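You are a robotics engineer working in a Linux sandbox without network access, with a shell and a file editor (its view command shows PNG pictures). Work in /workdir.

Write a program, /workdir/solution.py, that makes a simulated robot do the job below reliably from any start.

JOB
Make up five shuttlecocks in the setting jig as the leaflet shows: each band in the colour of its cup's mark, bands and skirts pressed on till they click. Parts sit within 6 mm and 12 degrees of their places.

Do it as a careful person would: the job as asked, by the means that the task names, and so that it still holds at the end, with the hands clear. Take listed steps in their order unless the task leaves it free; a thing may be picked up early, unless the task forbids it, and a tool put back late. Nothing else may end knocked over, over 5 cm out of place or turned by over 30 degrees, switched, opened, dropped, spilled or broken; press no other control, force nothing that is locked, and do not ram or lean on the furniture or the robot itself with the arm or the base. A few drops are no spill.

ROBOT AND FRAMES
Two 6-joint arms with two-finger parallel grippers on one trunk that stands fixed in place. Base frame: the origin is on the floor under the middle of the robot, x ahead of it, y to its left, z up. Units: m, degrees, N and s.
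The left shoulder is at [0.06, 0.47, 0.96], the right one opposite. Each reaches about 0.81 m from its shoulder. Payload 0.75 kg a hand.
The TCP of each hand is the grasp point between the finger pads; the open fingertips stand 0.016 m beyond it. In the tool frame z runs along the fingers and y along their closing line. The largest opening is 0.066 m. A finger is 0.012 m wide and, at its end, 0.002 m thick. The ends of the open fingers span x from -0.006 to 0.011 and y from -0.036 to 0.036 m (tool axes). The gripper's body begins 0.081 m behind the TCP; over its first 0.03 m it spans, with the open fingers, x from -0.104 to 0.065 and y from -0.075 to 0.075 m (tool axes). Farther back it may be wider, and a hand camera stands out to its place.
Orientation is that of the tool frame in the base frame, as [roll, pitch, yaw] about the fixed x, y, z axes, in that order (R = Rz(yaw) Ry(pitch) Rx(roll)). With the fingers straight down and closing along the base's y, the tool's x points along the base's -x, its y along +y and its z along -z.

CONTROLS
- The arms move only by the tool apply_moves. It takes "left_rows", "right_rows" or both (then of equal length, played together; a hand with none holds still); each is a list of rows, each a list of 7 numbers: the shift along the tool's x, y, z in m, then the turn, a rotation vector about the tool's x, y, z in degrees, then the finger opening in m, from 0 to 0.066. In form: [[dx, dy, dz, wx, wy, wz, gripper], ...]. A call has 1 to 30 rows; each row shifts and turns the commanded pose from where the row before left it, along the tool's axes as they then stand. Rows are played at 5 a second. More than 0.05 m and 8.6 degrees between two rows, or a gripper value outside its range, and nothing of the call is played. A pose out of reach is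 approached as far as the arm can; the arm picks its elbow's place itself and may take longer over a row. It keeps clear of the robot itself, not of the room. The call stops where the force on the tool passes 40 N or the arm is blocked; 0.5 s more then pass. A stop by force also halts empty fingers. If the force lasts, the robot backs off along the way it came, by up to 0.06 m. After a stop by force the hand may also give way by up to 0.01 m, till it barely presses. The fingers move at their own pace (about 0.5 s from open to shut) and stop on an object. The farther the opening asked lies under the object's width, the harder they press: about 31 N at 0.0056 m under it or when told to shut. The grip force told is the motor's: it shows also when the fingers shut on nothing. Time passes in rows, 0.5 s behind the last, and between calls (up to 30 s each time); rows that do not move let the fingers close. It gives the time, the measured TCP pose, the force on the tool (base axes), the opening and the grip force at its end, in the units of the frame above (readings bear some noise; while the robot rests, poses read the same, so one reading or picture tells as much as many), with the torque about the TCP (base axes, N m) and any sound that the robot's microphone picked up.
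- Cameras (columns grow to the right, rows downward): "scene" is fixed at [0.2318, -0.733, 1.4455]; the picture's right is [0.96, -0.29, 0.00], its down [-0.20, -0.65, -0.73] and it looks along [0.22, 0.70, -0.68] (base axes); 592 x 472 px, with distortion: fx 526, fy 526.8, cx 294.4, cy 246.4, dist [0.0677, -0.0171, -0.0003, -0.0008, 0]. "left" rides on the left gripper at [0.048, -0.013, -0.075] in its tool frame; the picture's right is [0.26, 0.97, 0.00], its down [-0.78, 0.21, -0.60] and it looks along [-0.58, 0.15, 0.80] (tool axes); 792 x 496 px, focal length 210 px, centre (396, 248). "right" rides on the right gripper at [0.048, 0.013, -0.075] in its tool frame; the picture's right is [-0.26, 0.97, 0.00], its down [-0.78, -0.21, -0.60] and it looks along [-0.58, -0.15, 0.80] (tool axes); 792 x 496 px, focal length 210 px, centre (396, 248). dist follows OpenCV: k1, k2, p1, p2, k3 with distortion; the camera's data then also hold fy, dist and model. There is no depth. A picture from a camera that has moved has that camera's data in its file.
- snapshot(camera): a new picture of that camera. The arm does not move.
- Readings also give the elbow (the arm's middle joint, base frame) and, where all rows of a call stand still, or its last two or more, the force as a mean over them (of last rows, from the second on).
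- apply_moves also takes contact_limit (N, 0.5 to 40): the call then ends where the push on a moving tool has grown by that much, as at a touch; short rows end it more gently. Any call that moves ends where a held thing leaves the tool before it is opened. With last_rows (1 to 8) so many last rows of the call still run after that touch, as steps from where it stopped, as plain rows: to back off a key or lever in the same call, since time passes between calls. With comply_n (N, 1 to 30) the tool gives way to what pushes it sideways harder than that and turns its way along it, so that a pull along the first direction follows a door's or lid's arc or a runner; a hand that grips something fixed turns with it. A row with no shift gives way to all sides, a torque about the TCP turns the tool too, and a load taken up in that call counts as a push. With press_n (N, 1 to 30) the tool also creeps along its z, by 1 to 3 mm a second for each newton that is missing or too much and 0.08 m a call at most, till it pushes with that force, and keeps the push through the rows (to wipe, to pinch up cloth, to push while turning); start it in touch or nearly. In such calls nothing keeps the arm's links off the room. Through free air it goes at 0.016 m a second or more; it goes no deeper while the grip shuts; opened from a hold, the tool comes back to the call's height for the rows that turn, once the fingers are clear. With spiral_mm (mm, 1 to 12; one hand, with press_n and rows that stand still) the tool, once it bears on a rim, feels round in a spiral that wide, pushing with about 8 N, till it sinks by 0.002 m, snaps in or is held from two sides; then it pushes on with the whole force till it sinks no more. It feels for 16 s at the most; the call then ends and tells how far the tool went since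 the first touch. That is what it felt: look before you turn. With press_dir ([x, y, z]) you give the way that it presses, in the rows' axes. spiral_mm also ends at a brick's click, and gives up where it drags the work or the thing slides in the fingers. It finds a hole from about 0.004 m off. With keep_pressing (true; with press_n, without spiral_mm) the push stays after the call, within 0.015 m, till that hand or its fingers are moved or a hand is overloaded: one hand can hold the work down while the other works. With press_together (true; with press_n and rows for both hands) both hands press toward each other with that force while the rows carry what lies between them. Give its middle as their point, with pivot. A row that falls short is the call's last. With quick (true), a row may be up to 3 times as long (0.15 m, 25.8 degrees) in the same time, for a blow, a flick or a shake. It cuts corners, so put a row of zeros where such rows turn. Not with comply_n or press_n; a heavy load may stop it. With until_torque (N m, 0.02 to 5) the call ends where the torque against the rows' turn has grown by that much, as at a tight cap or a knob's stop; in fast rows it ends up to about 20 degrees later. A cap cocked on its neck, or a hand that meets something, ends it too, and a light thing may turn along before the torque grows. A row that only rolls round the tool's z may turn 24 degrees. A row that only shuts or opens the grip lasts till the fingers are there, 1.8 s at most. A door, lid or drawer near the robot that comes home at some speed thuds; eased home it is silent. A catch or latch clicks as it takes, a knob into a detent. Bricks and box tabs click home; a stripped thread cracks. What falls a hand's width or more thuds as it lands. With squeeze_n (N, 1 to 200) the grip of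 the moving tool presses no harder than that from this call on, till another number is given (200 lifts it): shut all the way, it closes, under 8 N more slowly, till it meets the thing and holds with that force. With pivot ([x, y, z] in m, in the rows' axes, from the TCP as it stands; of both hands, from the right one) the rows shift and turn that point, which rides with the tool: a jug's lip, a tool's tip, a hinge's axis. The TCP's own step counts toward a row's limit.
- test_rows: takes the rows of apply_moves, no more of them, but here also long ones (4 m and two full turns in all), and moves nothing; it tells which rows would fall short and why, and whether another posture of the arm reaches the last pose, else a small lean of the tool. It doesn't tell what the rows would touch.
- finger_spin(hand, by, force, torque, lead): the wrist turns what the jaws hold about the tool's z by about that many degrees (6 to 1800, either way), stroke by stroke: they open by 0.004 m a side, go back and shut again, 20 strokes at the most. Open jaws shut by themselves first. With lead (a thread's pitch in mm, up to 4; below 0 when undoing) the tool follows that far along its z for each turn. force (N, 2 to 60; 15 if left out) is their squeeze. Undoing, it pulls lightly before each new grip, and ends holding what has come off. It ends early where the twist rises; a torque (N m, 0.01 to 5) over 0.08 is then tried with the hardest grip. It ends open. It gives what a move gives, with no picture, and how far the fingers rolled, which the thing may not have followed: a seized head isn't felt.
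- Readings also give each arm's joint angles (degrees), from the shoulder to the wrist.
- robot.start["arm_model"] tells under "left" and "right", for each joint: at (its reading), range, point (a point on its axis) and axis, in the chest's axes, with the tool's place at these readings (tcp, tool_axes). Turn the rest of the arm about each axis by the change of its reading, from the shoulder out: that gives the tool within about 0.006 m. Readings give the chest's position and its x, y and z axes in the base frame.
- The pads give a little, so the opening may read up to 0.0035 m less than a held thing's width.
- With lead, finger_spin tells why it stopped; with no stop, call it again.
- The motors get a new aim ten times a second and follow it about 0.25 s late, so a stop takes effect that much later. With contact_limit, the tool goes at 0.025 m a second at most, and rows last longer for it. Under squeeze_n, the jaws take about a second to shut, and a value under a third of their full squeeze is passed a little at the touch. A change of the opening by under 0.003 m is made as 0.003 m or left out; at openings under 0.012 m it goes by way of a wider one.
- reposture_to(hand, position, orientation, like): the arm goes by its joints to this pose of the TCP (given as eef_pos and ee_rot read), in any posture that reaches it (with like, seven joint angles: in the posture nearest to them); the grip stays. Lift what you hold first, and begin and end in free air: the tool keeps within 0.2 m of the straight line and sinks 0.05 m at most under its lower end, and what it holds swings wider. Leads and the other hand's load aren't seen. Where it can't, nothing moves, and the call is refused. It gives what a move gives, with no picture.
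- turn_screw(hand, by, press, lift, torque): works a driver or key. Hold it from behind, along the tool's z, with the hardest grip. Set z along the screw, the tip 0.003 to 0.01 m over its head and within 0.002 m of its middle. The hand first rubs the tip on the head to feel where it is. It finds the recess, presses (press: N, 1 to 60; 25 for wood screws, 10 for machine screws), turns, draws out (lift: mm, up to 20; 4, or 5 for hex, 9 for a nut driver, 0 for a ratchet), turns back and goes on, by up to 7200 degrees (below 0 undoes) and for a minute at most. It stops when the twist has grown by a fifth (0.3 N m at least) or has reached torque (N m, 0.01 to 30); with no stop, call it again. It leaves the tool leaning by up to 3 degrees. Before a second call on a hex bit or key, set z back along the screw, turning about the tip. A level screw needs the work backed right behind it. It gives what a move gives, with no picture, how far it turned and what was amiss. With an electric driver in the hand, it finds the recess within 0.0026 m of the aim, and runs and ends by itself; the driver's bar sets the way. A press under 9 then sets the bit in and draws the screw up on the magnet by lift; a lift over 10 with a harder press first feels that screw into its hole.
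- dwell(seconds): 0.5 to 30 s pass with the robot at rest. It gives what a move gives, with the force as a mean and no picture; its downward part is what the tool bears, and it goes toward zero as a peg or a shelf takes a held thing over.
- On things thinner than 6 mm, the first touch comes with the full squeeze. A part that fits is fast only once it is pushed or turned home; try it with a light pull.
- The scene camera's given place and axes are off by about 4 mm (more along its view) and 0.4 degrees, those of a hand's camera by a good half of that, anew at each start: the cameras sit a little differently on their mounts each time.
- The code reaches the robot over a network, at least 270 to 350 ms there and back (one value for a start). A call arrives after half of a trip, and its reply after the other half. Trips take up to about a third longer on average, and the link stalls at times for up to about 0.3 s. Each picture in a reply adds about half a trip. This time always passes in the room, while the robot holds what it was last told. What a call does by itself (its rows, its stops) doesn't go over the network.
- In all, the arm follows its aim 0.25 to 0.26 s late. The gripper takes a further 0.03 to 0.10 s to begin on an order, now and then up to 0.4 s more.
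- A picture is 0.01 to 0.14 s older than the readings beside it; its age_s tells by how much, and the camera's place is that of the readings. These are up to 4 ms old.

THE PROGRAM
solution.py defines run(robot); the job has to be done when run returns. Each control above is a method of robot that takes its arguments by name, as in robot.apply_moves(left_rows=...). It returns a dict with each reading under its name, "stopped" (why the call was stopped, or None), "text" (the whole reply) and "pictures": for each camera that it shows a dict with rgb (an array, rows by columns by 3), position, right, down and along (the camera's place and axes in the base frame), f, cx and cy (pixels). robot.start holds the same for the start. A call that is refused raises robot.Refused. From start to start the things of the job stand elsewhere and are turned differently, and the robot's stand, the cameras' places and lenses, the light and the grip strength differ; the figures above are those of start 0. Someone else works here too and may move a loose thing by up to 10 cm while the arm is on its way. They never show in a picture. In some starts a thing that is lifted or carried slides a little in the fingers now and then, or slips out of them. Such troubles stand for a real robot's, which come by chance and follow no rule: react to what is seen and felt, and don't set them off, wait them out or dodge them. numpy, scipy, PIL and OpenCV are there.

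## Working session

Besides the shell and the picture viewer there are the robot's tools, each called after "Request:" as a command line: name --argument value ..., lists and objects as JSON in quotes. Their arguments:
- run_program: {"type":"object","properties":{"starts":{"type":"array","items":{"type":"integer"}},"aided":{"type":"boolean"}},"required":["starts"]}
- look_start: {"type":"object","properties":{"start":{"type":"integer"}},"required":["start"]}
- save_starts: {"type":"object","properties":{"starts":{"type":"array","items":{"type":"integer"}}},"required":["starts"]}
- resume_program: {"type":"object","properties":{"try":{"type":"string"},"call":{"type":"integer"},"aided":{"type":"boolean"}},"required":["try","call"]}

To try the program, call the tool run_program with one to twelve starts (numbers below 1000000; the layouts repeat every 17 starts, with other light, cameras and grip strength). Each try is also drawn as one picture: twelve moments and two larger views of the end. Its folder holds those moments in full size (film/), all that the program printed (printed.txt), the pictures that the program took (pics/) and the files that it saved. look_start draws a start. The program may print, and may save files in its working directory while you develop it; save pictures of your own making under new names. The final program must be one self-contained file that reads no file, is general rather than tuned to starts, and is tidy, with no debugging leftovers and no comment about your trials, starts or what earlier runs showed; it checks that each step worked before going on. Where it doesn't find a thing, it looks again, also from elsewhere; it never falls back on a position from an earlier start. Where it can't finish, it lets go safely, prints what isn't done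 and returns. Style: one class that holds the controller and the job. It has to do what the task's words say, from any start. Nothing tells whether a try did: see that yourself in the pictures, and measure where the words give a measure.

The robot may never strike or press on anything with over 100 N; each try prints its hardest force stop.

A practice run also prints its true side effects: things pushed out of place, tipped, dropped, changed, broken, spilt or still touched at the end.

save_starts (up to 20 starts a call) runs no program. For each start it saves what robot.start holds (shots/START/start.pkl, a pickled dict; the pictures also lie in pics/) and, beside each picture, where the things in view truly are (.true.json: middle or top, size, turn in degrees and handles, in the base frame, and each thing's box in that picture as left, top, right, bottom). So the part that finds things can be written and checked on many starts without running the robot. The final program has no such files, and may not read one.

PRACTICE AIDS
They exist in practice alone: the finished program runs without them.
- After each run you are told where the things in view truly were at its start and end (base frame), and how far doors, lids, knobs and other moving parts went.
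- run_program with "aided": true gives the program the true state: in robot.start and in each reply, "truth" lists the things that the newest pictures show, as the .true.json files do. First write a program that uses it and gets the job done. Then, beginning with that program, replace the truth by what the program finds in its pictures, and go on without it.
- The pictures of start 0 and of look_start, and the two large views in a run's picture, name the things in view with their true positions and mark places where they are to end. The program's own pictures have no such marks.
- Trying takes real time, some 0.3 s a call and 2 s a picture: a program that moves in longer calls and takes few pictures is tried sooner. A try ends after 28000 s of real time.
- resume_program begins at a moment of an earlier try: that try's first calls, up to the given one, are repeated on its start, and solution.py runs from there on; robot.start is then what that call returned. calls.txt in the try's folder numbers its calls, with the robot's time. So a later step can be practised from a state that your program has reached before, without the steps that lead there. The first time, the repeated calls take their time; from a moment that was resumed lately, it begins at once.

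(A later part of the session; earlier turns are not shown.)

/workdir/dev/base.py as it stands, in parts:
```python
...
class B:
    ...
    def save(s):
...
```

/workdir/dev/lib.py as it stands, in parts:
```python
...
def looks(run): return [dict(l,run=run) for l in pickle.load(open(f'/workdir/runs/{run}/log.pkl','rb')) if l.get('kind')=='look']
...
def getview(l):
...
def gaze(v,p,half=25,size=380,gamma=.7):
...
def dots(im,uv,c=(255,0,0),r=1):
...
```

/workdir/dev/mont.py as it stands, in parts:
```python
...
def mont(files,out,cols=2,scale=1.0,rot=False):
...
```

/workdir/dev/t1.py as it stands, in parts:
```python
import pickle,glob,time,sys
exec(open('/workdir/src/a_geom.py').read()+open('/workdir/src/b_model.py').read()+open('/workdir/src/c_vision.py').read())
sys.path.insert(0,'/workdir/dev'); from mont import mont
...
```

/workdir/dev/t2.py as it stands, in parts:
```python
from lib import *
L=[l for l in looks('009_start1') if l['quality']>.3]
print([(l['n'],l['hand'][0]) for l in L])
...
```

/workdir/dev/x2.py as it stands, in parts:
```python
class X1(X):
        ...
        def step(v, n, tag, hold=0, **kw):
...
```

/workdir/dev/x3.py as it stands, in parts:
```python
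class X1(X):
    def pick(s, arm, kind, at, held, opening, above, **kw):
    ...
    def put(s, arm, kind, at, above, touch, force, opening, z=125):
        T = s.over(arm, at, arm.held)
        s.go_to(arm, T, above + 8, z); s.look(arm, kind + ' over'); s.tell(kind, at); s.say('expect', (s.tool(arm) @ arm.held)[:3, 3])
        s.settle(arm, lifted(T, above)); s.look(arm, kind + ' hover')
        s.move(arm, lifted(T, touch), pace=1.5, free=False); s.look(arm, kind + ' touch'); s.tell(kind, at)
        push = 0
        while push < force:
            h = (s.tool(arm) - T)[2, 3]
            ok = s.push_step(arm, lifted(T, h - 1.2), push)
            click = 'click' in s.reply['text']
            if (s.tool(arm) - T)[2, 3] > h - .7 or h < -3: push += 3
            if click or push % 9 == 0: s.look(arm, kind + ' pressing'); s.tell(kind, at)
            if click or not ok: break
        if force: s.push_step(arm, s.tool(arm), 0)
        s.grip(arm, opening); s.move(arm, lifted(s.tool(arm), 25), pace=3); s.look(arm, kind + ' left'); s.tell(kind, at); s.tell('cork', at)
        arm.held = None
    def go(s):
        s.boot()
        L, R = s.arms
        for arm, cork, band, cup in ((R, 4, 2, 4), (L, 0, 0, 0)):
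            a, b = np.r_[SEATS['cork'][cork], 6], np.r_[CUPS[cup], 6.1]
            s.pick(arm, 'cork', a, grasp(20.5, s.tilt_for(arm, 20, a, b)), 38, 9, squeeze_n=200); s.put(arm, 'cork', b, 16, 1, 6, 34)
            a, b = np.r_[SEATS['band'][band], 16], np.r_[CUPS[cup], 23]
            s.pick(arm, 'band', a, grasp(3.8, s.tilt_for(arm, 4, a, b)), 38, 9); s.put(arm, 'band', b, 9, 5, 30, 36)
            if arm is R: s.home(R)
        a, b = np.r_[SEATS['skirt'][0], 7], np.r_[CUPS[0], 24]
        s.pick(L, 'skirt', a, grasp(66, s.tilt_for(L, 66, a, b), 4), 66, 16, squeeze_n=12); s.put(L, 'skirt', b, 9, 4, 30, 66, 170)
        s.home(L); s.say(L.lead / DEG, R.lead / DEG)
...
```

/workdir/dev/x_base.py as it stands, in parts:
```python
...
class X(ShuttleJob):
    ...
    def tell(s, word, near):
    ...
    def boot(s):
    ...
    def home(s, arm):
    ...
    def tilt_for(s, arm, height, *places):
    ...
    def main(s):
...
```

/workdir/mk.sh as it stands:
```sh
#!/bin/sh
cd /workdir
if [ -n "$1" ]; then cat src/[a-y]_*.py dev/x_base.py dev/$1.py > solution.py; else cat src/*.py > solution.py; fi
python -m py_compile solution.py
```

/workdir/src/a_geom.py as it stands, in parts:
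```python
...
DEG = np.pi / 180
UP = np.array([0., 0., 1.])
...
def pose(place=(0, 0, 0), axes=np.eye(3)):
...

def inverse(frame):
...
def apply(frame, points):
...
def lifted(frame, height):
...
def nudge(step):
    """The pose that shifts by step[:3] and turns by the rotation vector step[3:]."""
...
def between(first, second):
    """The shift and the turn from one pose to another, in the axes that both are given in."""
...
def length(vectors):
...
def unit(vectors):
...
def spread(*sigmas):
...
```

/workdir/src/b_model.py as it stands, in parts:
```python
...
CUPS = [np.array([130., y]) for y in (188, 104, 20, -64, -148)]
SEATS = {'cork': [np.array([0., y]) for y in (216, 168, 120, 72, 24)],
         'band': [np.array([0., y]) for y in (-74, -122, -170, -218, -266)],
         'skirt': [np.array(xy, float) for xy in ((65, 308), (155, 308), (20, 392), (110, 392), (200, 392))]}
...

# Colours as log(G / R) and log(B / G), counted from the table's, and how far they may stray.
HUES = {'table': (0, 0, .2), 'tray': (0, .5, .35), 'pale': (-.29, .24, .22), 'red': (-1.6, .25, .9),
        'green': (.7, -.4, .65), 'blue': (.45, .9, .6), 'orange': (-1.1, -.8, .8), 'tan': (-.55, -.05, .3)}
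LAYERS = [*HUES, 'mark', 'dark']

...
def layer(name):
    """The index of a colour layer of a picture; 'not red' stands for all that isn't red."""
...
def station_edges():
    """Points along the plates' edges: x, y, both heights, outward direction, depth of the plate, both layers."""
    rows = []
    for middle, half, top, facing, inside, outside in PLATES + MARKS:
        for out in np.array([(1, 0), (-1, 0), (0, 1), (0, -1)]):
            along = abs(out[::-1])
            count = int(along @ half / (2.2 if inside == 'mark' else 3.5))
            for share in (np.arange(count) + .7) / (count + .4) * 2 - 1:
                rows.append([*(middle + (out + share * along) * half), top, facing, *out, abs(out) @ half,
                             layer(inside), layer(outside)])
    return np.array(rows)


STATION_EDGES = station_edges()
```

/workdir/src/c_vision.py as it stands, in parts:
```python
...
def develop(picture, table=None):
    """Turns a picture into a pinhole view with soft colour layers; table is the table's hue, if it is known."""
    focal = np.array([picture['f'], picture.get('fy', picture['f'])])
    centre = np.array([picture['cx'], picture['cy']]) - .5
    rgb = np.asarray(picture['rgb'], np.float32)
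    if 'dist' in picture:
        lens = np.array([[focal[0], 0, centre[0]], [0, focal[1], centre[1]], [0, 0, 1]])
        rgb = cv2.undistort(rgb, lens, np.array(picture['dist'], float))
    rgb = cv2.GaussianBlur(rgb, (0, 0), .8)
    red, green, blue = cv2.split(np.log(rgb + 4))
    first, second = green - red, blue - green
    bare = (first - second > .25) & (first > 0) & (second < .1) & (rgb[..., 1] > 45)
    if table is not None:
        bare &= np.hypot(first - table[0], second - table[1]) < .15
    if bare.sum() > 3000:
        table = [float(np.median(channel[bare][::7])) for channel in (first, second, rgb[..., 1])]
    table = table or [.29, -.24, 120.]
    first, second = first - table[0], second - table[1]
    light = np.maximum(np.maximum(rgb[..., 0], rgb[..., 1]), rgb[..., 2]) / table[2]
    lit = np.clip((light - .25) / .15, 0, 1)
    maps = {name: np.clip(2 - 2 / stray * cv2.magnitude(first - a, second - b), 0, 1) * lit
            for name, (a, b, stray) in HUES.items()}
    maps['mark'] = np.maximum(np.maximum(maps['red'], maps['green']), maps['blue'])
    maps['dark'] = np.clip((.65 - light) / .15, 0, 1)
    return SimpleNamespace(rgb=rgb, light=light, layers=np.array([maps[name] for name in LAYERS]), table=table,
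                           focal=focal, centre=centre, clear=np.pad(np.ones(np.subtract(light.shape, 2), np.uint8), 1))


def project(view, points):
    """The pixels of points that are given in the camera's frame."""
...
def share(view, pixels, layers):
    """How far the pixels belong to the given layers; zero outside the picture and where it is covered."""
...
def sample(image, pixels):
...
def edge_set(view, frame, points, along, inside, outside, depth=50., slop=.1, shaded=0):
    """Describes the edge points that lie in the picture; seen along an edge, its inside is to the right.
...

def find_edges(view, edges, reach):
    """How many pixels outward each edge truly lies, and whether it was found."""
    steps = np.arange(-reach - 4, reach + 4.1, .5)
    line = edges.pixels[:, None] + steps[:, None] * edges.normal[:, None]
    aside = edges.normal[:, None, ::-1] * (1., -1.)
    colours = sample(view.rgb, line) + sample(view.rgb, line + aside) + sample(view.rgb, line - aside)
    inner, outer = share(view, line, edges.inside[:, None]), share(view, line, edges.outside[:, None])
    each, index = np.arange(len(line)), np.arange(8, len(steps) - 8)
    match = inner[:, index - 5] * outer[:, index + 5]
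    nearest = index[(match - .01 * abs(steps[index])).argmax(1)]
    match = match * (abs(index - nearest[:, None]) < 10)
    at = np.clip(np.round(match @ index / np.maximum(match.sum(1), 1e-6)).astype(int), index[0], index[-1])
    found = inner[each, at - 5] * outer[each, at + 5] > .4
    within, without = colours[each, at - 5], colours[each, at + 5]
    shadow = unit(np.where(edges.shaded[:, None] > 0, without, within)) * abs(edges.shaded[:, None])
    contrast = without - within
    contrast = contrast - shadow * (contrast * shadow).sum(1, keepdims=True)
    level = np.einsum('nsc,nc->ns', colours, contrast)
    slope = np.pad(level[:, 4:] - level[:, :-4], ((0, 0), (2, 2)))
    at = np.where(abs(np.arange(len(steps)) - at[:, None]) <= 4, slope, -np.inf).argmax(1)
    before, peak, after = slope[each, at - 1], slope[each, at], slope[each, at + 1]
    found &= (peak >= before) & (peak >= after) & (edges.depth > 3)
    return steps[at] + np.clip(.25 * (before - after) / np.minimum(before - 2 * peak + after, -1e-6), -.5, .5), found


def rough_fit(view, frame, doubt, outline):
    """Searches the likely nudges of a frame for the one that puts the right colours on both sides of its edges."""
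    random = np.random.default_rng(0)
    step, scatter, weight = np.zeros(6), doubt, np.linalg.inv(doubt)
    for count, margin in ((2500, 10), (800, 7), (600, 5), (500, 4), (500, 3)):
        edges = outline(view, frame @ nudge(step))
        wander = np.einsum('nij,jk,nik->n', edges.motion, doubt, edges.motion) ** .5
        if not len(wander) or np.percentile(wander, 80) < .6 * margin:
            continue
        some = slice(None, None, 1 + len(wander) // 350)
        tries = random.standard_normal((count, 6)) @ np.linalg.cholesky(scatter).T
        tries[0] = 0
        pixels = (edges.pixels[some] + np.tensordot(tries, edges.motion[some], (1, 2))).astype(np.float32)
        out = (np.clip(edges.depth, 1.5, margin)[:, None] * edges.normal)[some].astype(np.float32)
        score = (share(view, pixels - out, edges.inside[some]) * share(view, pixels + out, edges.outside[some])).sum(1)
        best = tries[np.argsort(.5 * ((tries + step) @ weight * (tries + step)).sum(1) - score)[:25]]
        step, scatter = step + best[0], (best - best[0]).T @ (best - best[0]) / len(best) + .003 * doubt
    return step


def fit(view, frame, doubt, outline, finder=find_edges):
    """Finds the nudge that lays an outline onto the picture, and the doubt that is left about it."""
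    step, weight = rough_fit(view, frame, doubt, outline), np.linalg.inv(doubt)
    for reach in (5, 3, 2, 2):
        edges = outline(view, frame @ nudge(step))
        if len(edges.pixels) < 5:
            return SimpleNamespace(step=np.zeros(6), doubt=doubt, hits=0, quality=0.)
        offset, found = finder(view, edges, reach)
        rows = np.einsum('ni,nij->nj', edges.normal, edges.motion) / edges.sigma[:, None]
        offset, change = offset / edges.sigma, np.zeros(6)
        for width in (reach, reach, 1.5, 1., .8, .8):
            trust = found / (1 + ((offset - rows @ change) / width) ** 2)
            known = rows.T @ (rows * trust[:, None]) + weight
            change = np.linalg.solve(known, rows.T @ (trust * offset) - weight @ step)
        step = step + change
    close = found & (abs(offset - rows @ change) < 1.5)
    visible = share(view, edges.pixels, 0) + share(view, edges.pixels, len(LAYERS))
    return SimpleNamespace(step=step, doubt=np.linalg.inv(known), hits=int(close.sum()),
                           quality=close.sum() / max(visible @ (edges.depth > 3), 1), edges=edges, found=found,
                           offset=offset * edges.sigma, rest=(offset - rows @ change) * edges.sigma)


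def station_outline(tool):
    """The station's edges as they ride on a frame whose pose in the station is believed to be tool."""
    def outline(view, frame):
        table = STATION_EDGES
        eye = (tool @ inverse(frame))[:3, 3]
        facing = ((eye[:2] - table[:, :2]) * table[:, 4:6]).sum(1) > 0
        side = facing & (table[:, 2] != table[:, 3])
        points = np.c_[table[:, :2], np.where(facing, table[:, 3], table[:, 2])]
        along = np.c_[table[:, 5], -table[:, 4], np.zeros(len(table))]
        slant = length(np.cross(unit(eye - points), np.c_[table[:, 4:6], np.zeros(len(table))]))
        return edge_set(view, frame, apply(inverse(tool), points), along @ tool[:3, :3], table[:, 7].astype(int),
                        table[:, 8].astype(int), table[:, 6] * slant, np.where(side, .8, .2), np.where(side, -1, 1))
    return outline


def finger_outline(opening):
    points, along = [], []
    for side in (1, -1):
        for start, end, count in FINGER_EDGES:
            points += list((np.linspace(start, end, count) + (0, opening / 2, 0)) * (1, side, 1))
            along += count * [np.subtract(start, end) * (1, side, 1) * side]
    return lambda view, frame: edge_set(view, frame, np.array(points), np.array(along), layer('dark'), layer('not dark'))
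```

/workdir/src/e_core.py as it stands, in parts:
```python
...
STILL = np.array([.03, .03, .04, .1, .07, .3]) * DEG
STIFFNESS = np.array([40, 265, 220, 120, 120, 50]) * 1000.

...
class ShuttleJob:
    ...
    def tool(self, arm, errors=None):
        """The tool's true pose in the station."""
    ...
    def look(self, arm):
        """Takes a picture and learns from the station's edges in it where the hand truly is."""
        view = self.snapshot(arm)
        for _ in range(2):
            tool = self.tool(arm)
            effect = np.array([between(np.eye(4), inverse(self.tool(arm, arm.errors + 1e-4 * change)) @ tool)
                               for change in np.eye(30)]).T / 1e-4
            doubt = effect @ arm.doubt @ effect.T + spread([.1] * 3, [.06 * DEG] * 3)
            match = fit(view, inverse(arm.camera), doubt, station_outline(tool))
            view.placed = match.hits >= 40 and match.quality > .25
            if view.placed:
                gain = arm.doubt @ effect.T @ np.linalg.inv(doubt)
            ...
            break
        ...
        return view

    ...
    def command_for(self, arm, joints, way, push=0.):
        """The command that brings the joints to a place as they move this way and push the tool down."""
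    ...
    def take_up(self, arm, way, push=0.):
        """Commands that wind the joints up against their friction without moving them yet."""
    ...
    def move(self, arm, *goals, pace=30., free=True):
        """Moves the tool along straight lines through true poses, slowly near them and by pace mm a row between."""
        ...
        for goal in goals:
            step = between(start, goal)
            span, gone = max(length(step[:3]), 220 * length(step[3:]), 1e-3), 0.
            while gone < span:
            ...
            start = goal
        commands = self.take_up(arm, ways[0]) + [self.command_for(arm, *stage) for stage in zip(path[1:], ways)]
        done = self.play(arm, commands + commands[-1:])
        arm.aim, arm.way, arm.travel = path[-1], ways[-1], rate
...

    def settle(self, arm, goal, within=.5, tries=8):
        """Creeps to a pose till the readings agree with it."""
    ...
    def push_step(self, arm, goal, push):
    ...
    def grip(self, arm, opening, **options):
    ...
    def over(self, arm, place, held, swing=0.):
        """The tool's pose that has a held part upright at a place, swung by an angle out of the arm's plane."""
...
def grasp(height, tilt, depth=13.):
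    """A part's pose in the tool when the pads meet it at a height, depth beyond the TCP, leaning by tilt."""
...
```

View /workdir/pics/a.png

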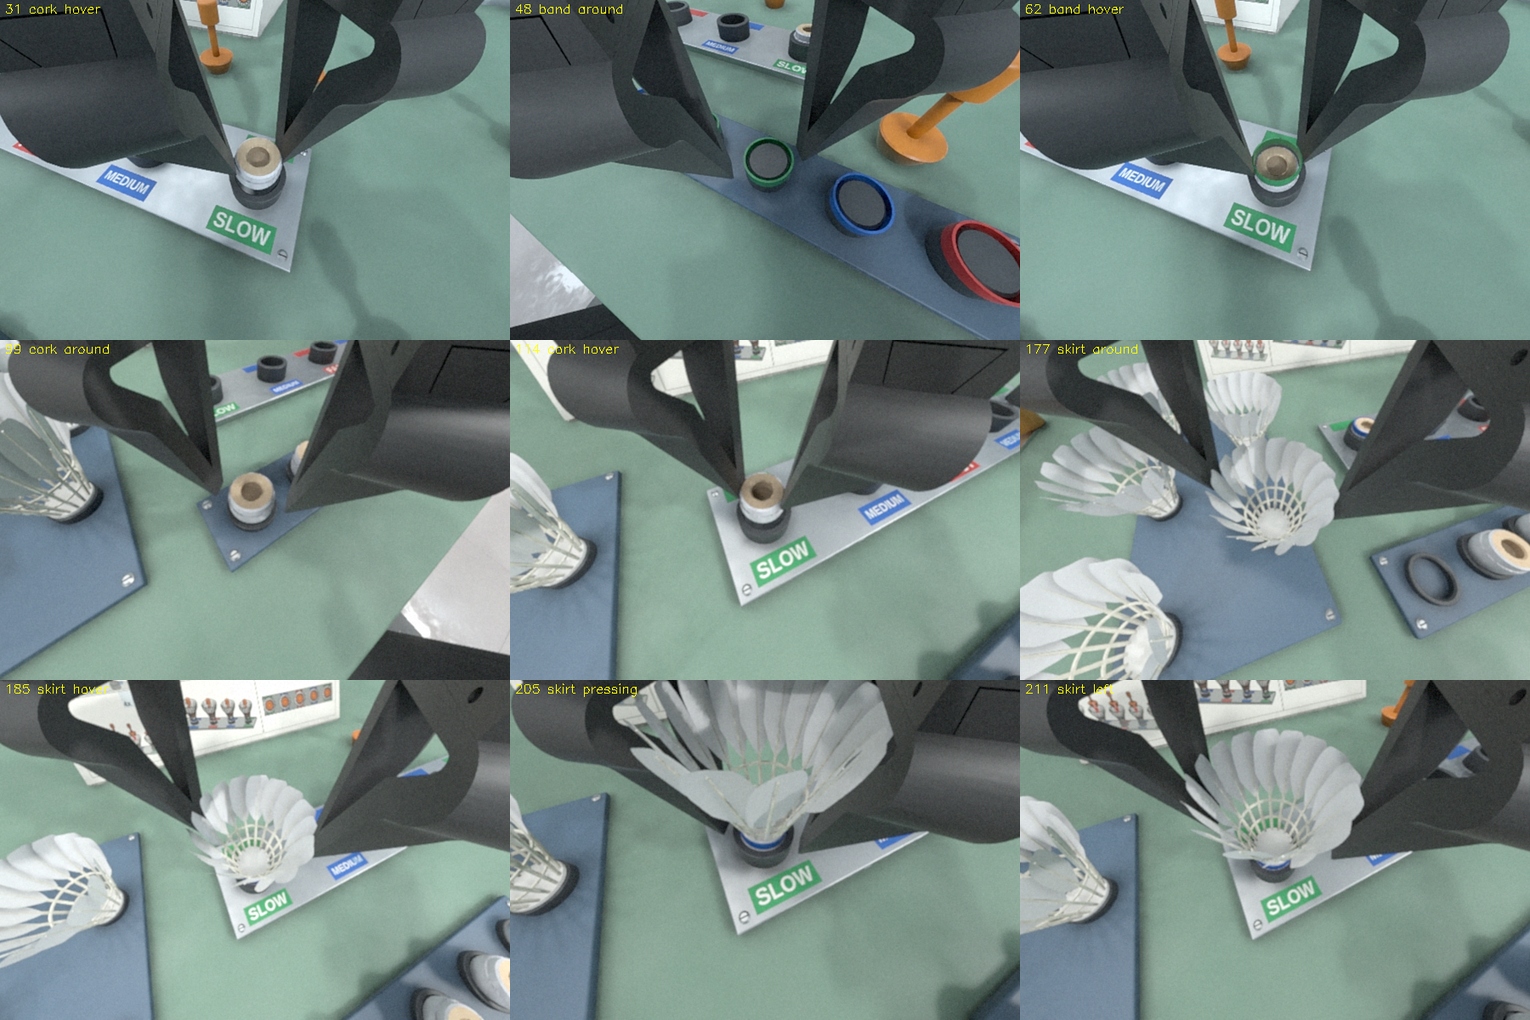

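```bash
cd /workdir && cat > dev/t3.py <<'E'
from lib import *
# Hough over (r,z) of ridge / edge response for things at known places
L=[l for l in looks('009_start1') if l['quality']>.3 and l['n']<200]+[l for l in looks('012_start1') if l['quality']>.25 and l['n']<178]
V=[getview(l) for l in L]
def hough(xys,rr,zz,mode,maxd=230):
    R,Z=np.meshgrid(rr,zz);acc=np.zeros(R.shape);cnt=np.zeros(R.shape)+1e-3;n=0
    for v in V:
        for xy in xys:
            c=apply(inverse(v.pose),np.r_[xy,zz.mean()])
            if length(c)>maxd or c[2]<50: continue
            n+=1
            for a in np.arange(60)*6*DEG:
                e=np.array([np.cos(a),np.sin(a),0]);P=np.r_[xy,0]+R[...,None]*e+Z[...,None]*UP
                u=project(v,apply(inverse(v.pose),P));t=unit(project(v,apply(inverse(v.pose),P+.1*np.cross(e,UP)))-u)[...,::-1]*(1,-1)
                ok=share(v,u,0)+share(v,u,len(LAYERS))
                if mode=='ridge': s=np.clip((sample(v.light,u)-np.maximum(sample(v.light,u+2*t),sample(v.light,u-2*t)))/.2,0,1)
                elif mode=='edge': s=np.clip(length(sample(v.rgb,u+.7*t)-sample(v.rgb,u-.7*t))/50,0,1)
                else: s=share(v,u,layer(mode))
                acc+=s*ok;cnt+=ok
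    print(n);return acc/cnt
def plot(H,rr,zz,px,p=1):
    H=((H-H.min())/(H.max()-H.min()))**p
    k=px*(rr[1]-rr[0]);im=cv2.resize(cv2.applyColorMap((H[::-1]*255).astype(np.uint8),cv2.COLORMAP_TURBO)[...,::-1],None,fx=k,fy=k).copy()
    for r in range(0,int(rr[-1])+1,5):
        x=int((r-rr[0])*px+k/2);im[::3,max(0,min(x,im.shape[1]-1))]=255;cv2.putText(im,str(r),(x+2,12),0,.4,(255,255,255))
    for z in range(0,int(zz[-1])+1,5):
        y=int((zz[-1]-z)*px+k/2);im[min(y,len(im)-1),::3]=255;cv2.putText(im,str(z),(2,y-2),0,.4,(255,255,255))
    return im
ims=[]
rr,zz=np.arange(2,36,.25),np.arange(0,80,.25)
H=hough(SEATS['skirt'],rr,zz,'ridge');ims.append(plot(H,rr,zz,10))
from scipy.ndimage import maximum_filter
for i,j in np.argwhere((H==maximum_filter(H,15))&(H>.4*H.max())):print(rr[j],zz[i],H[i,j])
ims.append(plot(hough(SEATS['skirt'],rr,zz,'edge'),rr,zz,10))
rr=np.arange(1,24,.25)
ims.append(plot(hough([np.array([57.,-241])],rr,zz,'edge',300),rr,zz,10))
rr,zz=np.arange(2,20,.1),np.arange(0,32,.1)
V=V[:len([l for l in L if l['run'][:3]=='009'])]
sm=[plot(hough(x,rr,zz,'edge',200),rr,zz,12) for x in(CUPS,SEATS['cork'],SEATS['band'])]
W=np.zeros((800,1500,3),np.uint8);x=0
for i in ims: W[:len(i),x:x+i.shape[1]]=i;x+=i.shape[1]+5
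for k,i in enumerate(sm): W[k%2*400:k%2*400+len(i),x+k//2*230:x+k//2*230+i.shape[1]]=i
Image.fromarray(W).save('/workdir/pics/a.png')
E
cd dev && time python t3.py
```

```text
74
14.5 25.0 0.18183886480444345
18.25 37.25 0.29338186004975236
74
12
26
33
28
real	1m35.216s
user	1m34.015s
sys	0m1.380s
```

View /workdir/pics/a.png

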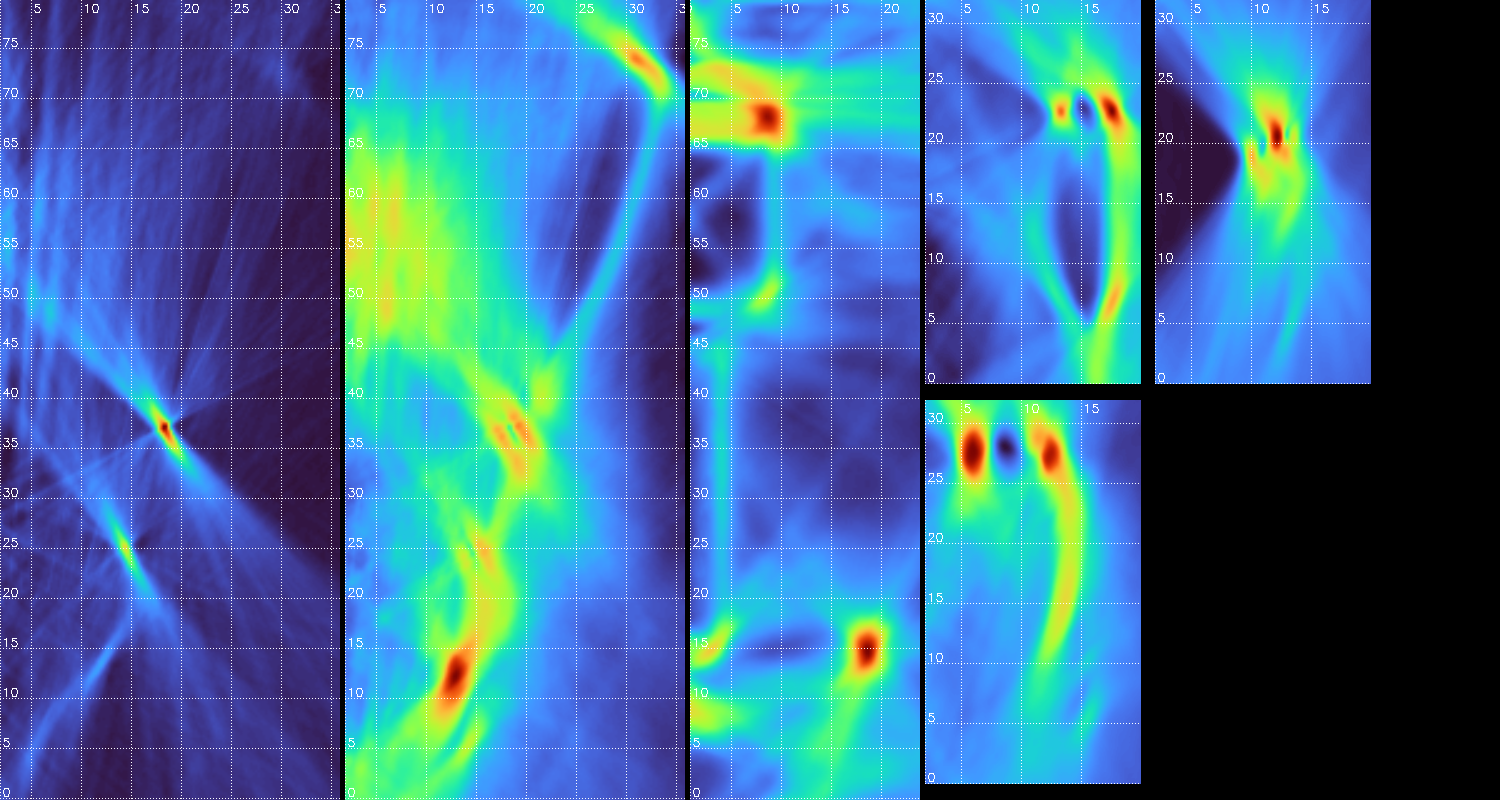

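```bash
cd /workdir && python - <<'E'
s=open('src/b_model.py').read()
s=s.replace('''# Colours as log''','''# The parts are round: their convex pieces are given by colour and by (radius, height) from the part's foot up.
PIECES = {'cork': [('pale', [(4, 0), (8.3, 2.5), (11, 5.5), (12.4, 8.5), (13, 12.5), (13, 16.7), (12.1, 21.7)]),
                   ('tan', [(11, 22.6)])],
          'band': [('own', [(13.5, 0), (13.5, 5.7)])],
          'skirt': [('pale', [(12.8, 5.2), (31.2, 55), (33, 64), (31, 67)])],
          'cone': [('orange', [(14, 0), (18.4, 15)]), ('orange', [(3.6, 15), (3.6, 50)]),
                   ('orange', [(8.3, 50), (8.3, 69.5)])]}
THREADS = [(14.5, 18), (18.25, 30.2)]

# Colours as log''')
s=s.replace("LAYERS = [*HUES, 'mark', 'dark']","LAYERS = [*HUES, 'mark', 'dark', 'thread']")
open('src/b_model.py','w').write(s)
s=open('src/c_vision.py').read()
s=s.replace('''    return SimpleNamespace(rgb=rgb, light=light,''','''    maps['thread'] = np.minimum(light / 2, 1)
    return SimpleNamespace(rgb=rgb, light=light,''')
s=s.replace('''def find_edges(view, edges, reach):
    """How many pixels outward each edge truly lies, and whether it was found."""
    steps = np.arange(-reach - 4, reach + 4.1, .5)
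    line = edges.pixels[:, None] + steps[:, None] * edges.normal[:, None]
    aside = edges.normal[:, None, ::-1] * (1., -1.)
    colours = sample(view.rgb, line) + sample(view.rgb, line + aside) + sample(view.rgb, line - aside)
    inner, outer = share(view, line, edges.inside[:, None]), share(view, line, edges.outside[:, None])
    each, index = np.arange(len(line)), np.arange(8, len(steps) - 8)
    match = inner[:, index - 5] * outer[:, index + 5]
''','''def agreement(view, pixels, out, inside, outside):
    """How well the colours either side of the pixels suit an edge; a thread is brighter than both its sides."""
    inner, outer = share(view, pixels - out, inside), share(view, pixels + out, outside)
    threads = inside == layer('thread')
    if not threads.any():
        return inner * outer
    ridge = np.clip(12 * (share(view, pixels, inside) - np.maximum(inner, outer)), 0, 1) * (inner * outer > 0)
    return np.where(threads, ridge, inner * outer)


def find_edges(view, edges, reach):
    """How many pixels outward each edge truly lies, and whether it was found."""
    steps = np.arange(-reach - 4, reach + 4.1, .5)
    line = edges.pixels[:, None] + steps[:, None] * edges.normal[:, None]
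    aside = edges.normal[:, None, ::-1] * (1., -1.)
    colours = sample(view.rgb, line) + sample(view.rgb, line + aside) + sample(view.rgb, line - aside)
    each, index = np.arange(len(line)), np.arange(8, len(steps) - 8)
    match = agreement(view, line[:, index], 2.5 * edges.normal[:, None], edges.inside[:, None], edges.outside[:, None])
''')
s=s.replace("    found = inner[each, at - 5] * outer[each, at + 5] > .4\n","    found = match[each, at - index[0]] > .4\n")
s=s.replace('''    at = np.where(abs(np.arange(len(steps))''','''    threads, level = edges.inside == layer('thread'), colours.sum(2)
    slope[threads, 3:-3] = (2 * level[:, 3:-3] - level[:, 6:] - level[:, :-6])[threads]
    at = np.where(abs(np.arange(len(steps))''')
s=s.replace("score = (share(view, pixels - out, edges.inside[some]) * share(view, pixels + out, edges.outside[some])).sum(1)","score = agreement(view, pixels, out, edges.inside[some], edges.outside[some]).sum(1)")
s=s.replace("def fit(view, frame, doubt, outline, finder=find_edges):","def fit(view, frame, doubt, outline):").replace("finder(view, edges, reach)","find_edges(view, edges, reach)")
s+='''

def circles(profile, count=32):
    angles = np.arange(count) * 2 * np.pi / count
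    return np.concatenate([np.c_[radius * np.cos(angles), radius * np.sin(angles), np.full(count, height)]
                           for radius, height in profile])


def part_outline(kind, colour=None, floor=-1.):
    """The edges that a part shows above a height, as they ride on its own frame."""
    def outline(view, frame):
        hulls, rows = [], []
        for name, profile in PIECES[kind]:
            points = circles(profile)
            pixels = project(view, apply(frame, points))
            order = cv2.convexHull(pixels.astype(np.float32), returnPoints=False)[:, 0]
            order = np.r_[order, order[0]]
            hulls.append((colour if name == 'own' else name, points[order], pixels[order], 4. if name == 'own' else profile[-1][0]))
        for name, points, pixels, depth in hulls:
            walked = np.r_[0, np.cumsum(length(np.diff(pixels, axis=0)))]
            stops = np.arange(0, walked[-1], max(2.5, walked[-1] / 120))
            spots = np.array([np.interp(stops, walked, column) for column in points.T]).T
            keep, seen = spots[:, 2] > floor, project(view, apply(frame, spots))
            for other, _, corners, _ in hulls:
                if corners is not pixels and other in (name, 'tan'):
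                    normals = unit(np.diff(corners, axis=0)[:, ::-1] * (1, -1))
                    keep &= (seen @ normals.T - (corners[1:] * normals).sum(1)).max(1) > 3
            along = np.diff(points, axis=0)[np.searchsorted(walked, stops, 'right') - 1]
            rows.append(np.c_[spots, along, np.tile((layer(name), layer('not ' + name), depth), (len(spots), 1))][keep])
        if kind == 'skirt':
            spots = circles(THREADS, 72)
            rows.append(np.c_[spots, np.cross(UP, spots), np.tile((layer('thread'), layer('thread'), 3), (len(spots), 1))])
        rows = np.concatenate(rows)
        slop = np.where(rows[:, 6] == layer('pale'), .8 if kind == 'skirt' else .3, .1)
        return edge_set(view, frame, rows[:, :3], rows[:, 3:6], rows[:, 6].astype(int), rows[:, 7].astype(int), rows[:, 8], slop)
    return outline
'''
open('src/c_vision.py','w').write(s)
s=open('dev/lib.py').read()
s+='''
def overlay(v,T,m,half,c,size=300):
    im,pr=gaze(v,apply(T,(0,0,c)),half,size)
    if m.hits:
        P=apply(T,m.edges.points);good=m.found&(abs(m.rest)<1.5*m.edges.sigma)
        dots(im,pr(P[good]),(255,255,0),1);dots(im,pr(P[~good]),(255,0,255),1)
    return im
'''
open('dev/lib.py','w').write(s)
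E
cat > dev/t4.py <<'E'
from lib import *
ims=[]
for l in looks('012_start1'):
    kind,st=(l['tag'].split()+[''])[:2]
    if l['held'] is None or st in('pressing','left'):continue
    v=getview(l);t=time.time();col='green' if l['hand']=='right' else 'blue'
    c={'cork':20,'band':3,'skirt':66}[kind]
    A=np.eye(6);A[0,4]=-c;A[1,3]=c
    F=inverse(l['camera'])@l['held'];m=fit(v,F,A@spread(3,.3,3,np.array([2,6,.01])*DEG)@A.T,part_outline(kind,col))
    T=v.pose@F@nudge(m.step);tr=min((x for x in l['truth'] if kind in x['name']),key=lambda x:length(np.array(x['centre'])*1000-(335,-50,740)-T[:3,3]))
    print(l['n'],l['tag'],m.step[:3],m.step[3:5]/DEG,m.hits,'%.2f'%m.quality,np.sqrt(np.diag(m.doubt))[:3],'vs truth',apply(T,(0,0,{'cork':11.4,'band':2.9,'skirt':33.7}[kind]))-(np.array(tr['centre'])*1000-(335,-50,740)),'%.1f'%(np.arccos(T[2,2])/DEG),tr['tilt'],'%.2fs'%(time.time()-t))
    ims.append(overlay(v,T,m,45 if kind=='skirt' else 22,c*.6))
mont(ims,'/workdir/pics/a.png',5)
E
cd dev && python t4.py
```

```text
23 cork gripped [-1.99  1.04  2.82] [2.91 1.05] 72 0.91 [0.23 0.25 0.3 ] vs truth [-1.48 -0.95  2.18] 3.1 3 0.02s
25 cork lifted [-1.89  0.99  2.58] [2.85 1.  ] 73 0.91 [0.23 0.25 0.31] vs truth [-1.77 -1.52  2.68] 3.1 3 0.02s
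27 cork over [-1.94  0.5   2.83] [1.89 0.81] 54 0.68 [0.28 0.31 0.38] vs truth [-2.   -0.65  2.88] 2.1 2 0.02s
31 cork hover [-1.81  0.68  2.04] [2.38 1.17] 62 0.78 [0.25 0.27 0.35] vs truth [-2.03 -1.12  2.49] 2.3 3 0.02s
33 cork touch [-1.87  0.83  2.67] [2.64 0.81] 68 0.85 [0.22 0.25 0.31] vs truth [-1.63 -0.76  2.78] 2.6 3 0.02s
50 band gripped [ 1.2 -0.1 -2.6] [ 0.5  -3.07] 30 0.58 [0.3  0.17 0.9 ] vs truth [ 0.89 -0.43 -2.7 ] 3.1 0 0.02s
52 band lifted [ 1.82 -0.52 -5.38] [ 0.07 -3.34] 38 0.75 [0.27 0.13 0.6 ] vs truth [ 1.24 -0.36 -5.54] 3.2 0 0.01s
54 band over [ 0.96 -0.15 -2.57] [0.34 1.54] 40 0.77 [0.34 0.13 0.62] vs truth [ 0.19  0.19 -2.97] 1.4 0 0.02s
62 band hover [0.04 0.06 2.29] [-1.5  -4.34] 33 0.63 [0.27 0.14 0.69] vs truth [-0.45 -0.39  2.37] 4.6 0 0.02s
64 band touch [ 0.58 -0.08 -0.56] [0.29 2.85] 26 0.51 [0.41 0.19 0.71] vs truth [ 0.06 -0.22 -1.1 ] 3.0 0 0.01s
101 cork gripped [-2.57 -0.67  3.81] [-0.08  1.56] 57 0.84 [0.28 0.28 0.38] vs truth [-2.1   1.15  3.21] 1.6 0 0.02s
103 cork lifted [-1.93 -0.35  0.91] [-0.41  2.81] 59 0.86 [0.27 0.26 0.38] vs truth [-0.95  0.82  0.66] 3.0 0 0.02s
105 cork over [-2.13 -0.27  1.25] [-0.14  2.99] 55 0.81 [0.33 0.27 0.39] vs truth [-1.43  0.16  0.42] 2.8 0 0.02s
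114 cork hover [-2.05 -0.32  0.87] [-0.28  3.14] 60 0.88 [0.28 0.26 0.37] vs truth [-0.96  0.95  0.51] 3.0 0 0.02s
116 cork touch [0.21 0.27 1.05] [ 1.01 -1.77] 41 0.61 [0.62 0.44 0.63] vs truth [-0.2   0.06  0.38] 2.3 0 0.02s
135 band gripped [ 1.88  0.44 -3.4 ] [0.97 1.23] 43 0.88 [0.59 0.15 0.51] vs truth [ 0.93 -1.26 -3.5 ] 1.6 0 0.01s
137 band lifted [ 2.1   0.31 -3.35] [0.02 0.01] 43 0.88 [0.67 0.19 0.61] vs truth [ 0.75 -2.01 -3.12] 0.3 0 0.01s
140 band over [ 1.84  0.27 -2.84] [0.12 1.21] 47 0.96 [0.62 0.15 0.52] vs truth [ 1.84 -0.61 -2.33] 1.6 0 0.01s
144 band hover [ 1.24  0.3  -2.32] [-0.2   2.07] 47 0.98 [0.66 0.16 0.54] vs truth [ 1.37 -0.76 -2.2 ] 2.0 0 0.01s
146 band touch [ 1.04  0.25 -2.17] [-0.15  2.41] 47 0.98 [0.73 0.16 0.59] vs truth [ 0.86 -0.66 -2.15] 2.4 0 0.01s
179 skirt gripped [-0.66  0.18 -0.14] [0.07 2.02] 127 0.54 [0.25 0.15 0.29] vs truth [ 0.52 -0.17 -0.46] 2.0 0 0.05s
181 skirt lifted [-0.81  0.1   0.67] [-0.01  0.66] 128 0.54 [0.22 0.14 0.28] vs truth [0.03 0.27 0.47] 0.5 0 0.05s
183 skirt over [-0.67  0.05  0.51] [-0.01  0.39] 107 0.45 [0.23 0.15 0.3 ] vs truth [ 0.19 -0.25  0.27] 0.4 0 0.05s
185 skirt hover [-0.66  0.07  0.42] [0.07 0.43] 104 0.44 [0.23 0.15 0.29] vs truth [-0.3  -0.58 -0.42] 0.6 0 0.05s
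187 skirt touch [-0.72  0.06  0.74] [ 0.11 -0.04] 110 0.46 [0.22 0.15 0.28] vs truth [-0.22  0.46  0.05] 0.2 0 0.05s
```

View /workdir/pics/a.png

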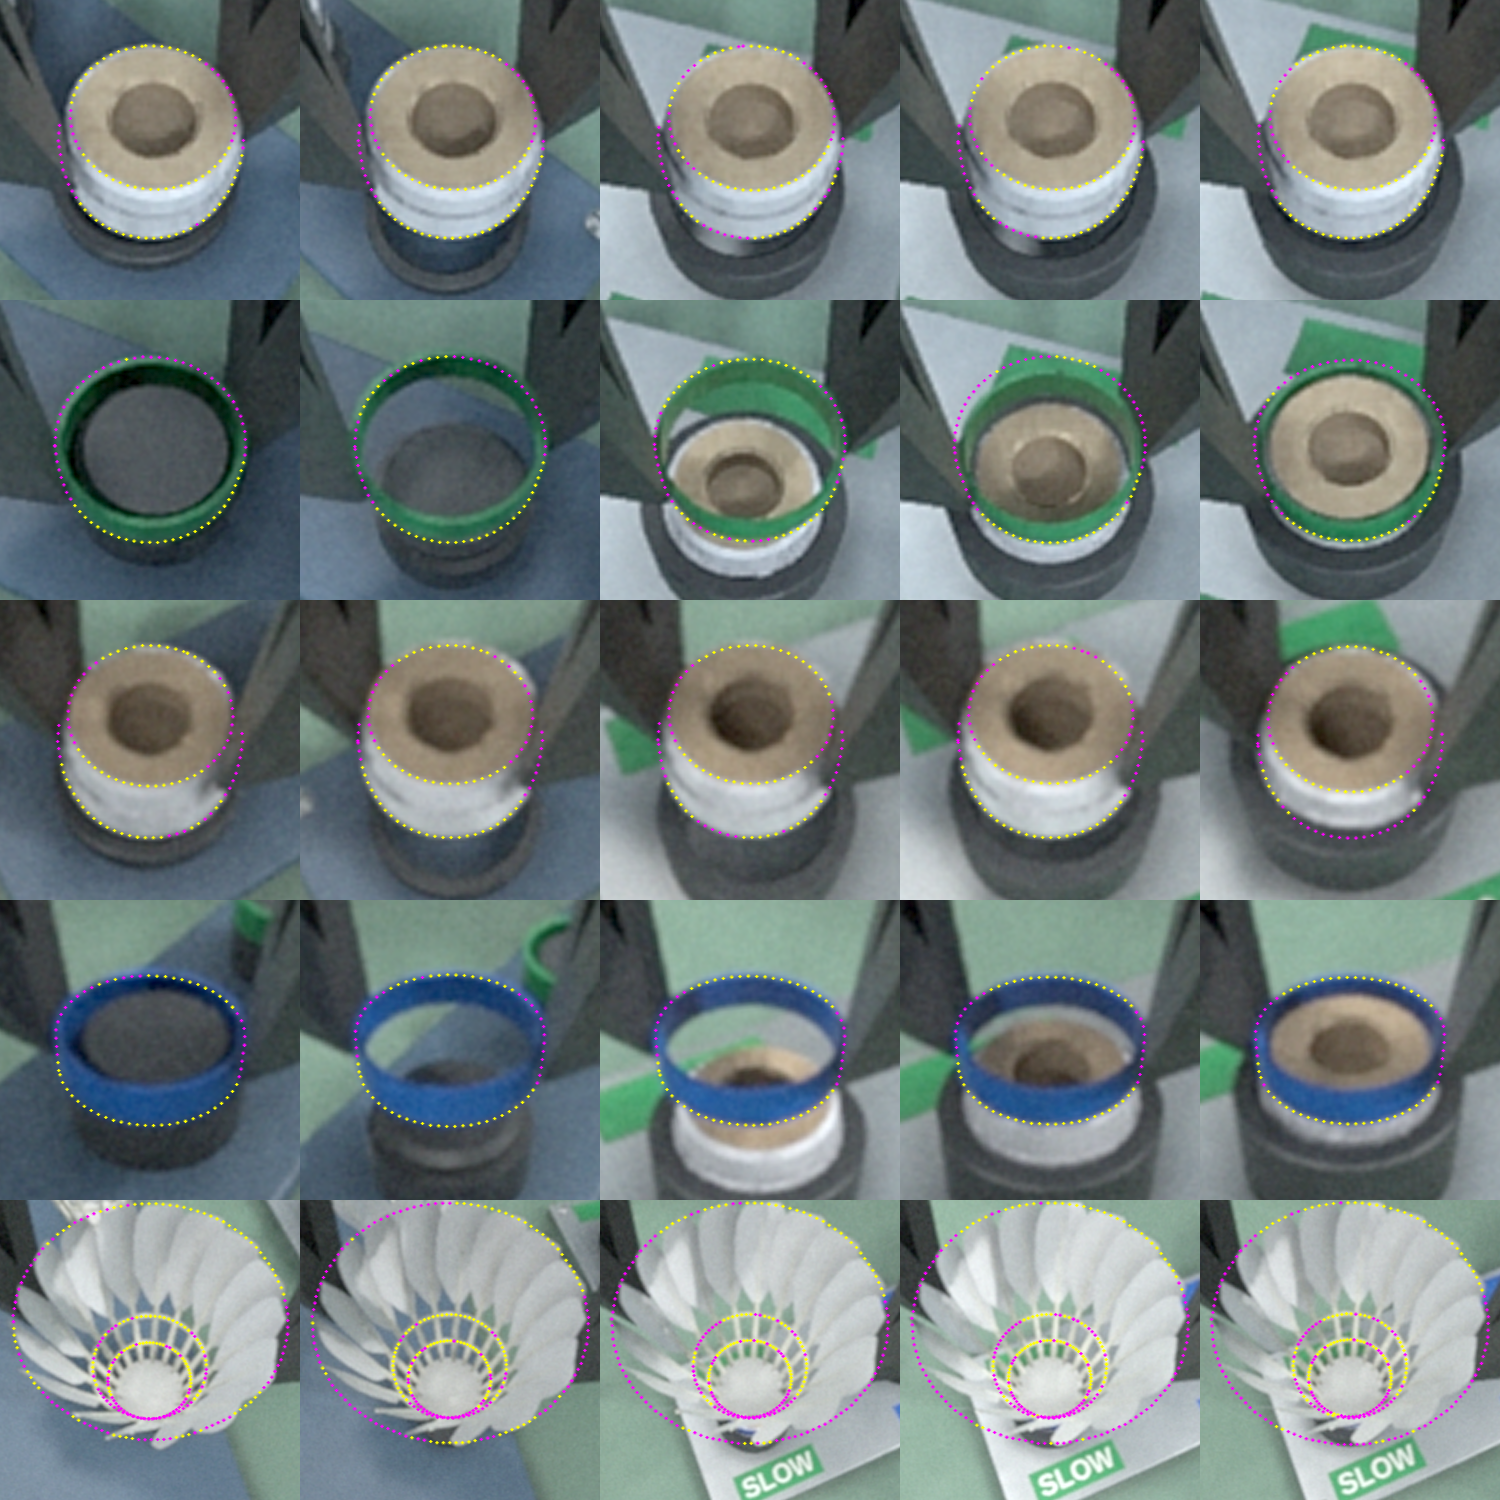

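```bash
cd /workdir && python - <<'E'
s=open('src/b_model.py').read()
s=s.replace("count = int(along @ half / (2.2 if inside == 'mark' else 3.5))","count = int(along @ half)")
s=s.replace("for share in (np.arange(count) + .7) / (count + .4) * 2 - 1:","for part in (np.arange(count) + 1) / (count + 1) * 2 - 1:").replace("(out + share * along)","(out + part * along)")
open('src/b_model.py','w').write(s)
s=open('src/c_vision.py').read()
a=s.index("def station_outline");b=s.index("def finger_outline")
s=s[:a]+'''def station_outline(tool):
    """The station's edges as they ride on a frame whose pose in the station is believed to be tool."""
    def outline(view, frame):
        eye = tool @ inverse(frame)
        ends = [project(view, apply(inverse(eye), STATION_EDGES[:, :3] + STATION_EDGES[:, [5, 4, 4]] * (way, -way, 0)))
                for way in (1, -1)]
        table = STATION_EDGES[np.arange(len(STATION_EDGES)) * .618034 % 1 < length(ends[0] - ends[1]) / 5]
        facing = ((eye[:2, 3] - table[:, :2]) * table[:, 4:6]).sum(1) > 0
        side = facing & (table[:, 2] != table[:, 3])
        points = np.c_[table[:, :2], np.where(facing, table[:, 3], table[:, 2])]
        out = np.c_[table[:, 4:6], np.zeros(len(table))]
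        slant = length(np.cross(unit(eye[:3, 3] - points), out))
        return edge_set(view, frame, apply(inverse(tool), points), np.cross(out, UP) @ tool[:3, :3], table[:, 7].astype(int),
                        table[:, 8].astype(int), table[:, 6] * slant, np.where(side, 1., .3), np.where(side, -1, 1))
    return outline


'''+s[b:]
open('src/c_vision.py','w').write(s)
s=open('src/e_core.py').read()
s=s.replace("spread([.1] * 3, [.06 * DEG] * 3)","spread([.15] * 3, [.07 * DEG] * 3)").replace("match.quality > .25","match.quality > .2")
s=s.replace('''        commands = self.take_up(arm, ways[0]) + [self.command_for(arm, *stage) for stage in zip(path[1:], ways)]
''','''        for stage in range(first_of_last, len(path) - 1):
            path[stage] = path[-1] - ways[-1] * np.maximum(ways[-1] * (path[-1] - path[stage]), GUARD) * (ways[stage - 1] == ways[-1]) * (ways[-1] != 0) \\
                + (path[stage] - path[-1]) * ((ways[stage - 1] != ways[-1]) | (ways[-1] == 0))
        commands = self.take_up(arm, ways[0]) + [self.command_for(arm, *stage) for stage in zip(path[1:], ways)]
''').replace('''            step = between(start, goal)
            span, gone''','''            step, first_of_last = between(start, goal), len(path)
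            span, gone''').replace("STIFFNESS =","GUARD = np.array([.08, .13, .16, .05, .1, .1]) * DEG\nSTIFFNESS =")
open('src/e_core.py','w').write(s)
s=open('dev/x3.py').read()
s=s.replace("'click' in s.reply","'heard' in s.reply").replace("if click or not ok: break","if click or not ok or h < -3: break").replace("if click or push % 9 == 0:","if click:")
a=s.index("    def go(s):")
s=s[:a]+'''    def wedge(s, arm, at, tilt):
        arm.opening = 48
        T = s.over(arm, at, grasp(56, tilt, 16))
        s.move(arm, lifted(T, 18)); s.settle(arm, lifted(T, 18), .7, 3); s.move(arm, lifted(T, 6), pace=2, free=False); s.look(arm, 'skirt wedge'); push = 0
        while push < 31:
            h = (s.tool(arm) - T)[2, 3]
            ok = s.push_step(arm, lifted(T, h - 1.5), push)
            if (s.tool(arm) - T)[2, 3] > h - .8: push += 3
            if 'heard' in s.reply['text'] or not ok or h < -12: break
        s.look(arm, 'skirt wedged'); s.tell('skirt', at)
        s.push_step(arm, s.tool(arm), 0); s.grip(arm, 35); s.move(arm, lifted(T, 30), pace=3); s.look(arm, 'skirt unwedged'); s.tell('skirt', at)
    def go(s):
        s.boot()
        L, R = s.arms
        for arm, cork, cup in ((R, 4, 4), (L, 0, 0), (L, 1, 2)):
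            a, b = np.r_[SEATS['cork'][cork], 6], np.r_[CUPS[cup], 8]
            s.pick(arm, 'cork', a, grasp(20.5, s.tilt_for(arm, 20, a, b)), 38, 9, squeeze_n=200); s.put(arm, 'cork', b, 13, 9, 6, 34)
            if arm is R: s.home(R)
        a, b = np.r_[SEATS['skirt'][4], 7], np.r_[CUPS[2], 25.6]
        s.pick(L, 'skirt', a, grasp(65, 28 * DEG, 6), 66, 16, squeeze_n=200); s.put(L, 'skirt', b, 9, 4, 30, 66, 170)
        a, b = np.r_[SEATS['skirt'][1], 7], np.r_[CUPS[0], 25.6]
        s.pick(L, 'skirt', a, grasp(65, 20 * DEG, 6), 66, 16, squeeze_n=12); s.put(L, 'skirt', b, 9, 4, 3, 66, 170); s.wedge(L, b, 28 * DEG)
        a, b = np.r_[SEATS['skirt'][0], 7], np.r_[SEATS['cork'][4], 6]
        s.pick(L, 'skirt', a, grasp(65, 0, 6), 66, 16, squeeze_n=12); s.put(L, 'skirt', b, 9, 3, 3, 66, 170); s.home(L)
        a, b = np.r_[SEATS['cork'][4], 6], np.r_[CUPS[4], 25.6]
        s.pick(R, 'skirt', a, grasp(65, 0, 6), 66, 16, squeeze_n=200); s.put(R, 'skirt', b, 9, 4, 30, 66, 130)
        a = np.r_[min((t['at'][:2] for t in s.first if 'cone' in t['name']), key=lambda p: abs(length(p + s.o[:2] - (60, -470)) - 500)), 0]
        s.pick(R, 'cone', a, grasp(63, 20 * DEG, 11), 40, 18); s.put(R, 'cone', np.r_[CUPS[4], 44], 25, 5, 3, 30, 180); s.home(R)
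def run(robot): X1(robot).main()
'''
open('dev/x4.py','w').write(s)
E
cat > lg.sh <<'E'
#!/bin/sh
sed -e 's/ dq \[[^]]*\]//' -e 's/ sd \[[^]]*\]//' -e 's/  */ /g' -e 's/\[ /[/g' -e "s/{[^}]*} //" -e 's/\([0-9]\.[0-9]\)[0-9]\([] ]\)/\1\2/g' /workdir/runs/$1/log.txt
E
./mk.sh x4
```

```text
(no output)
```

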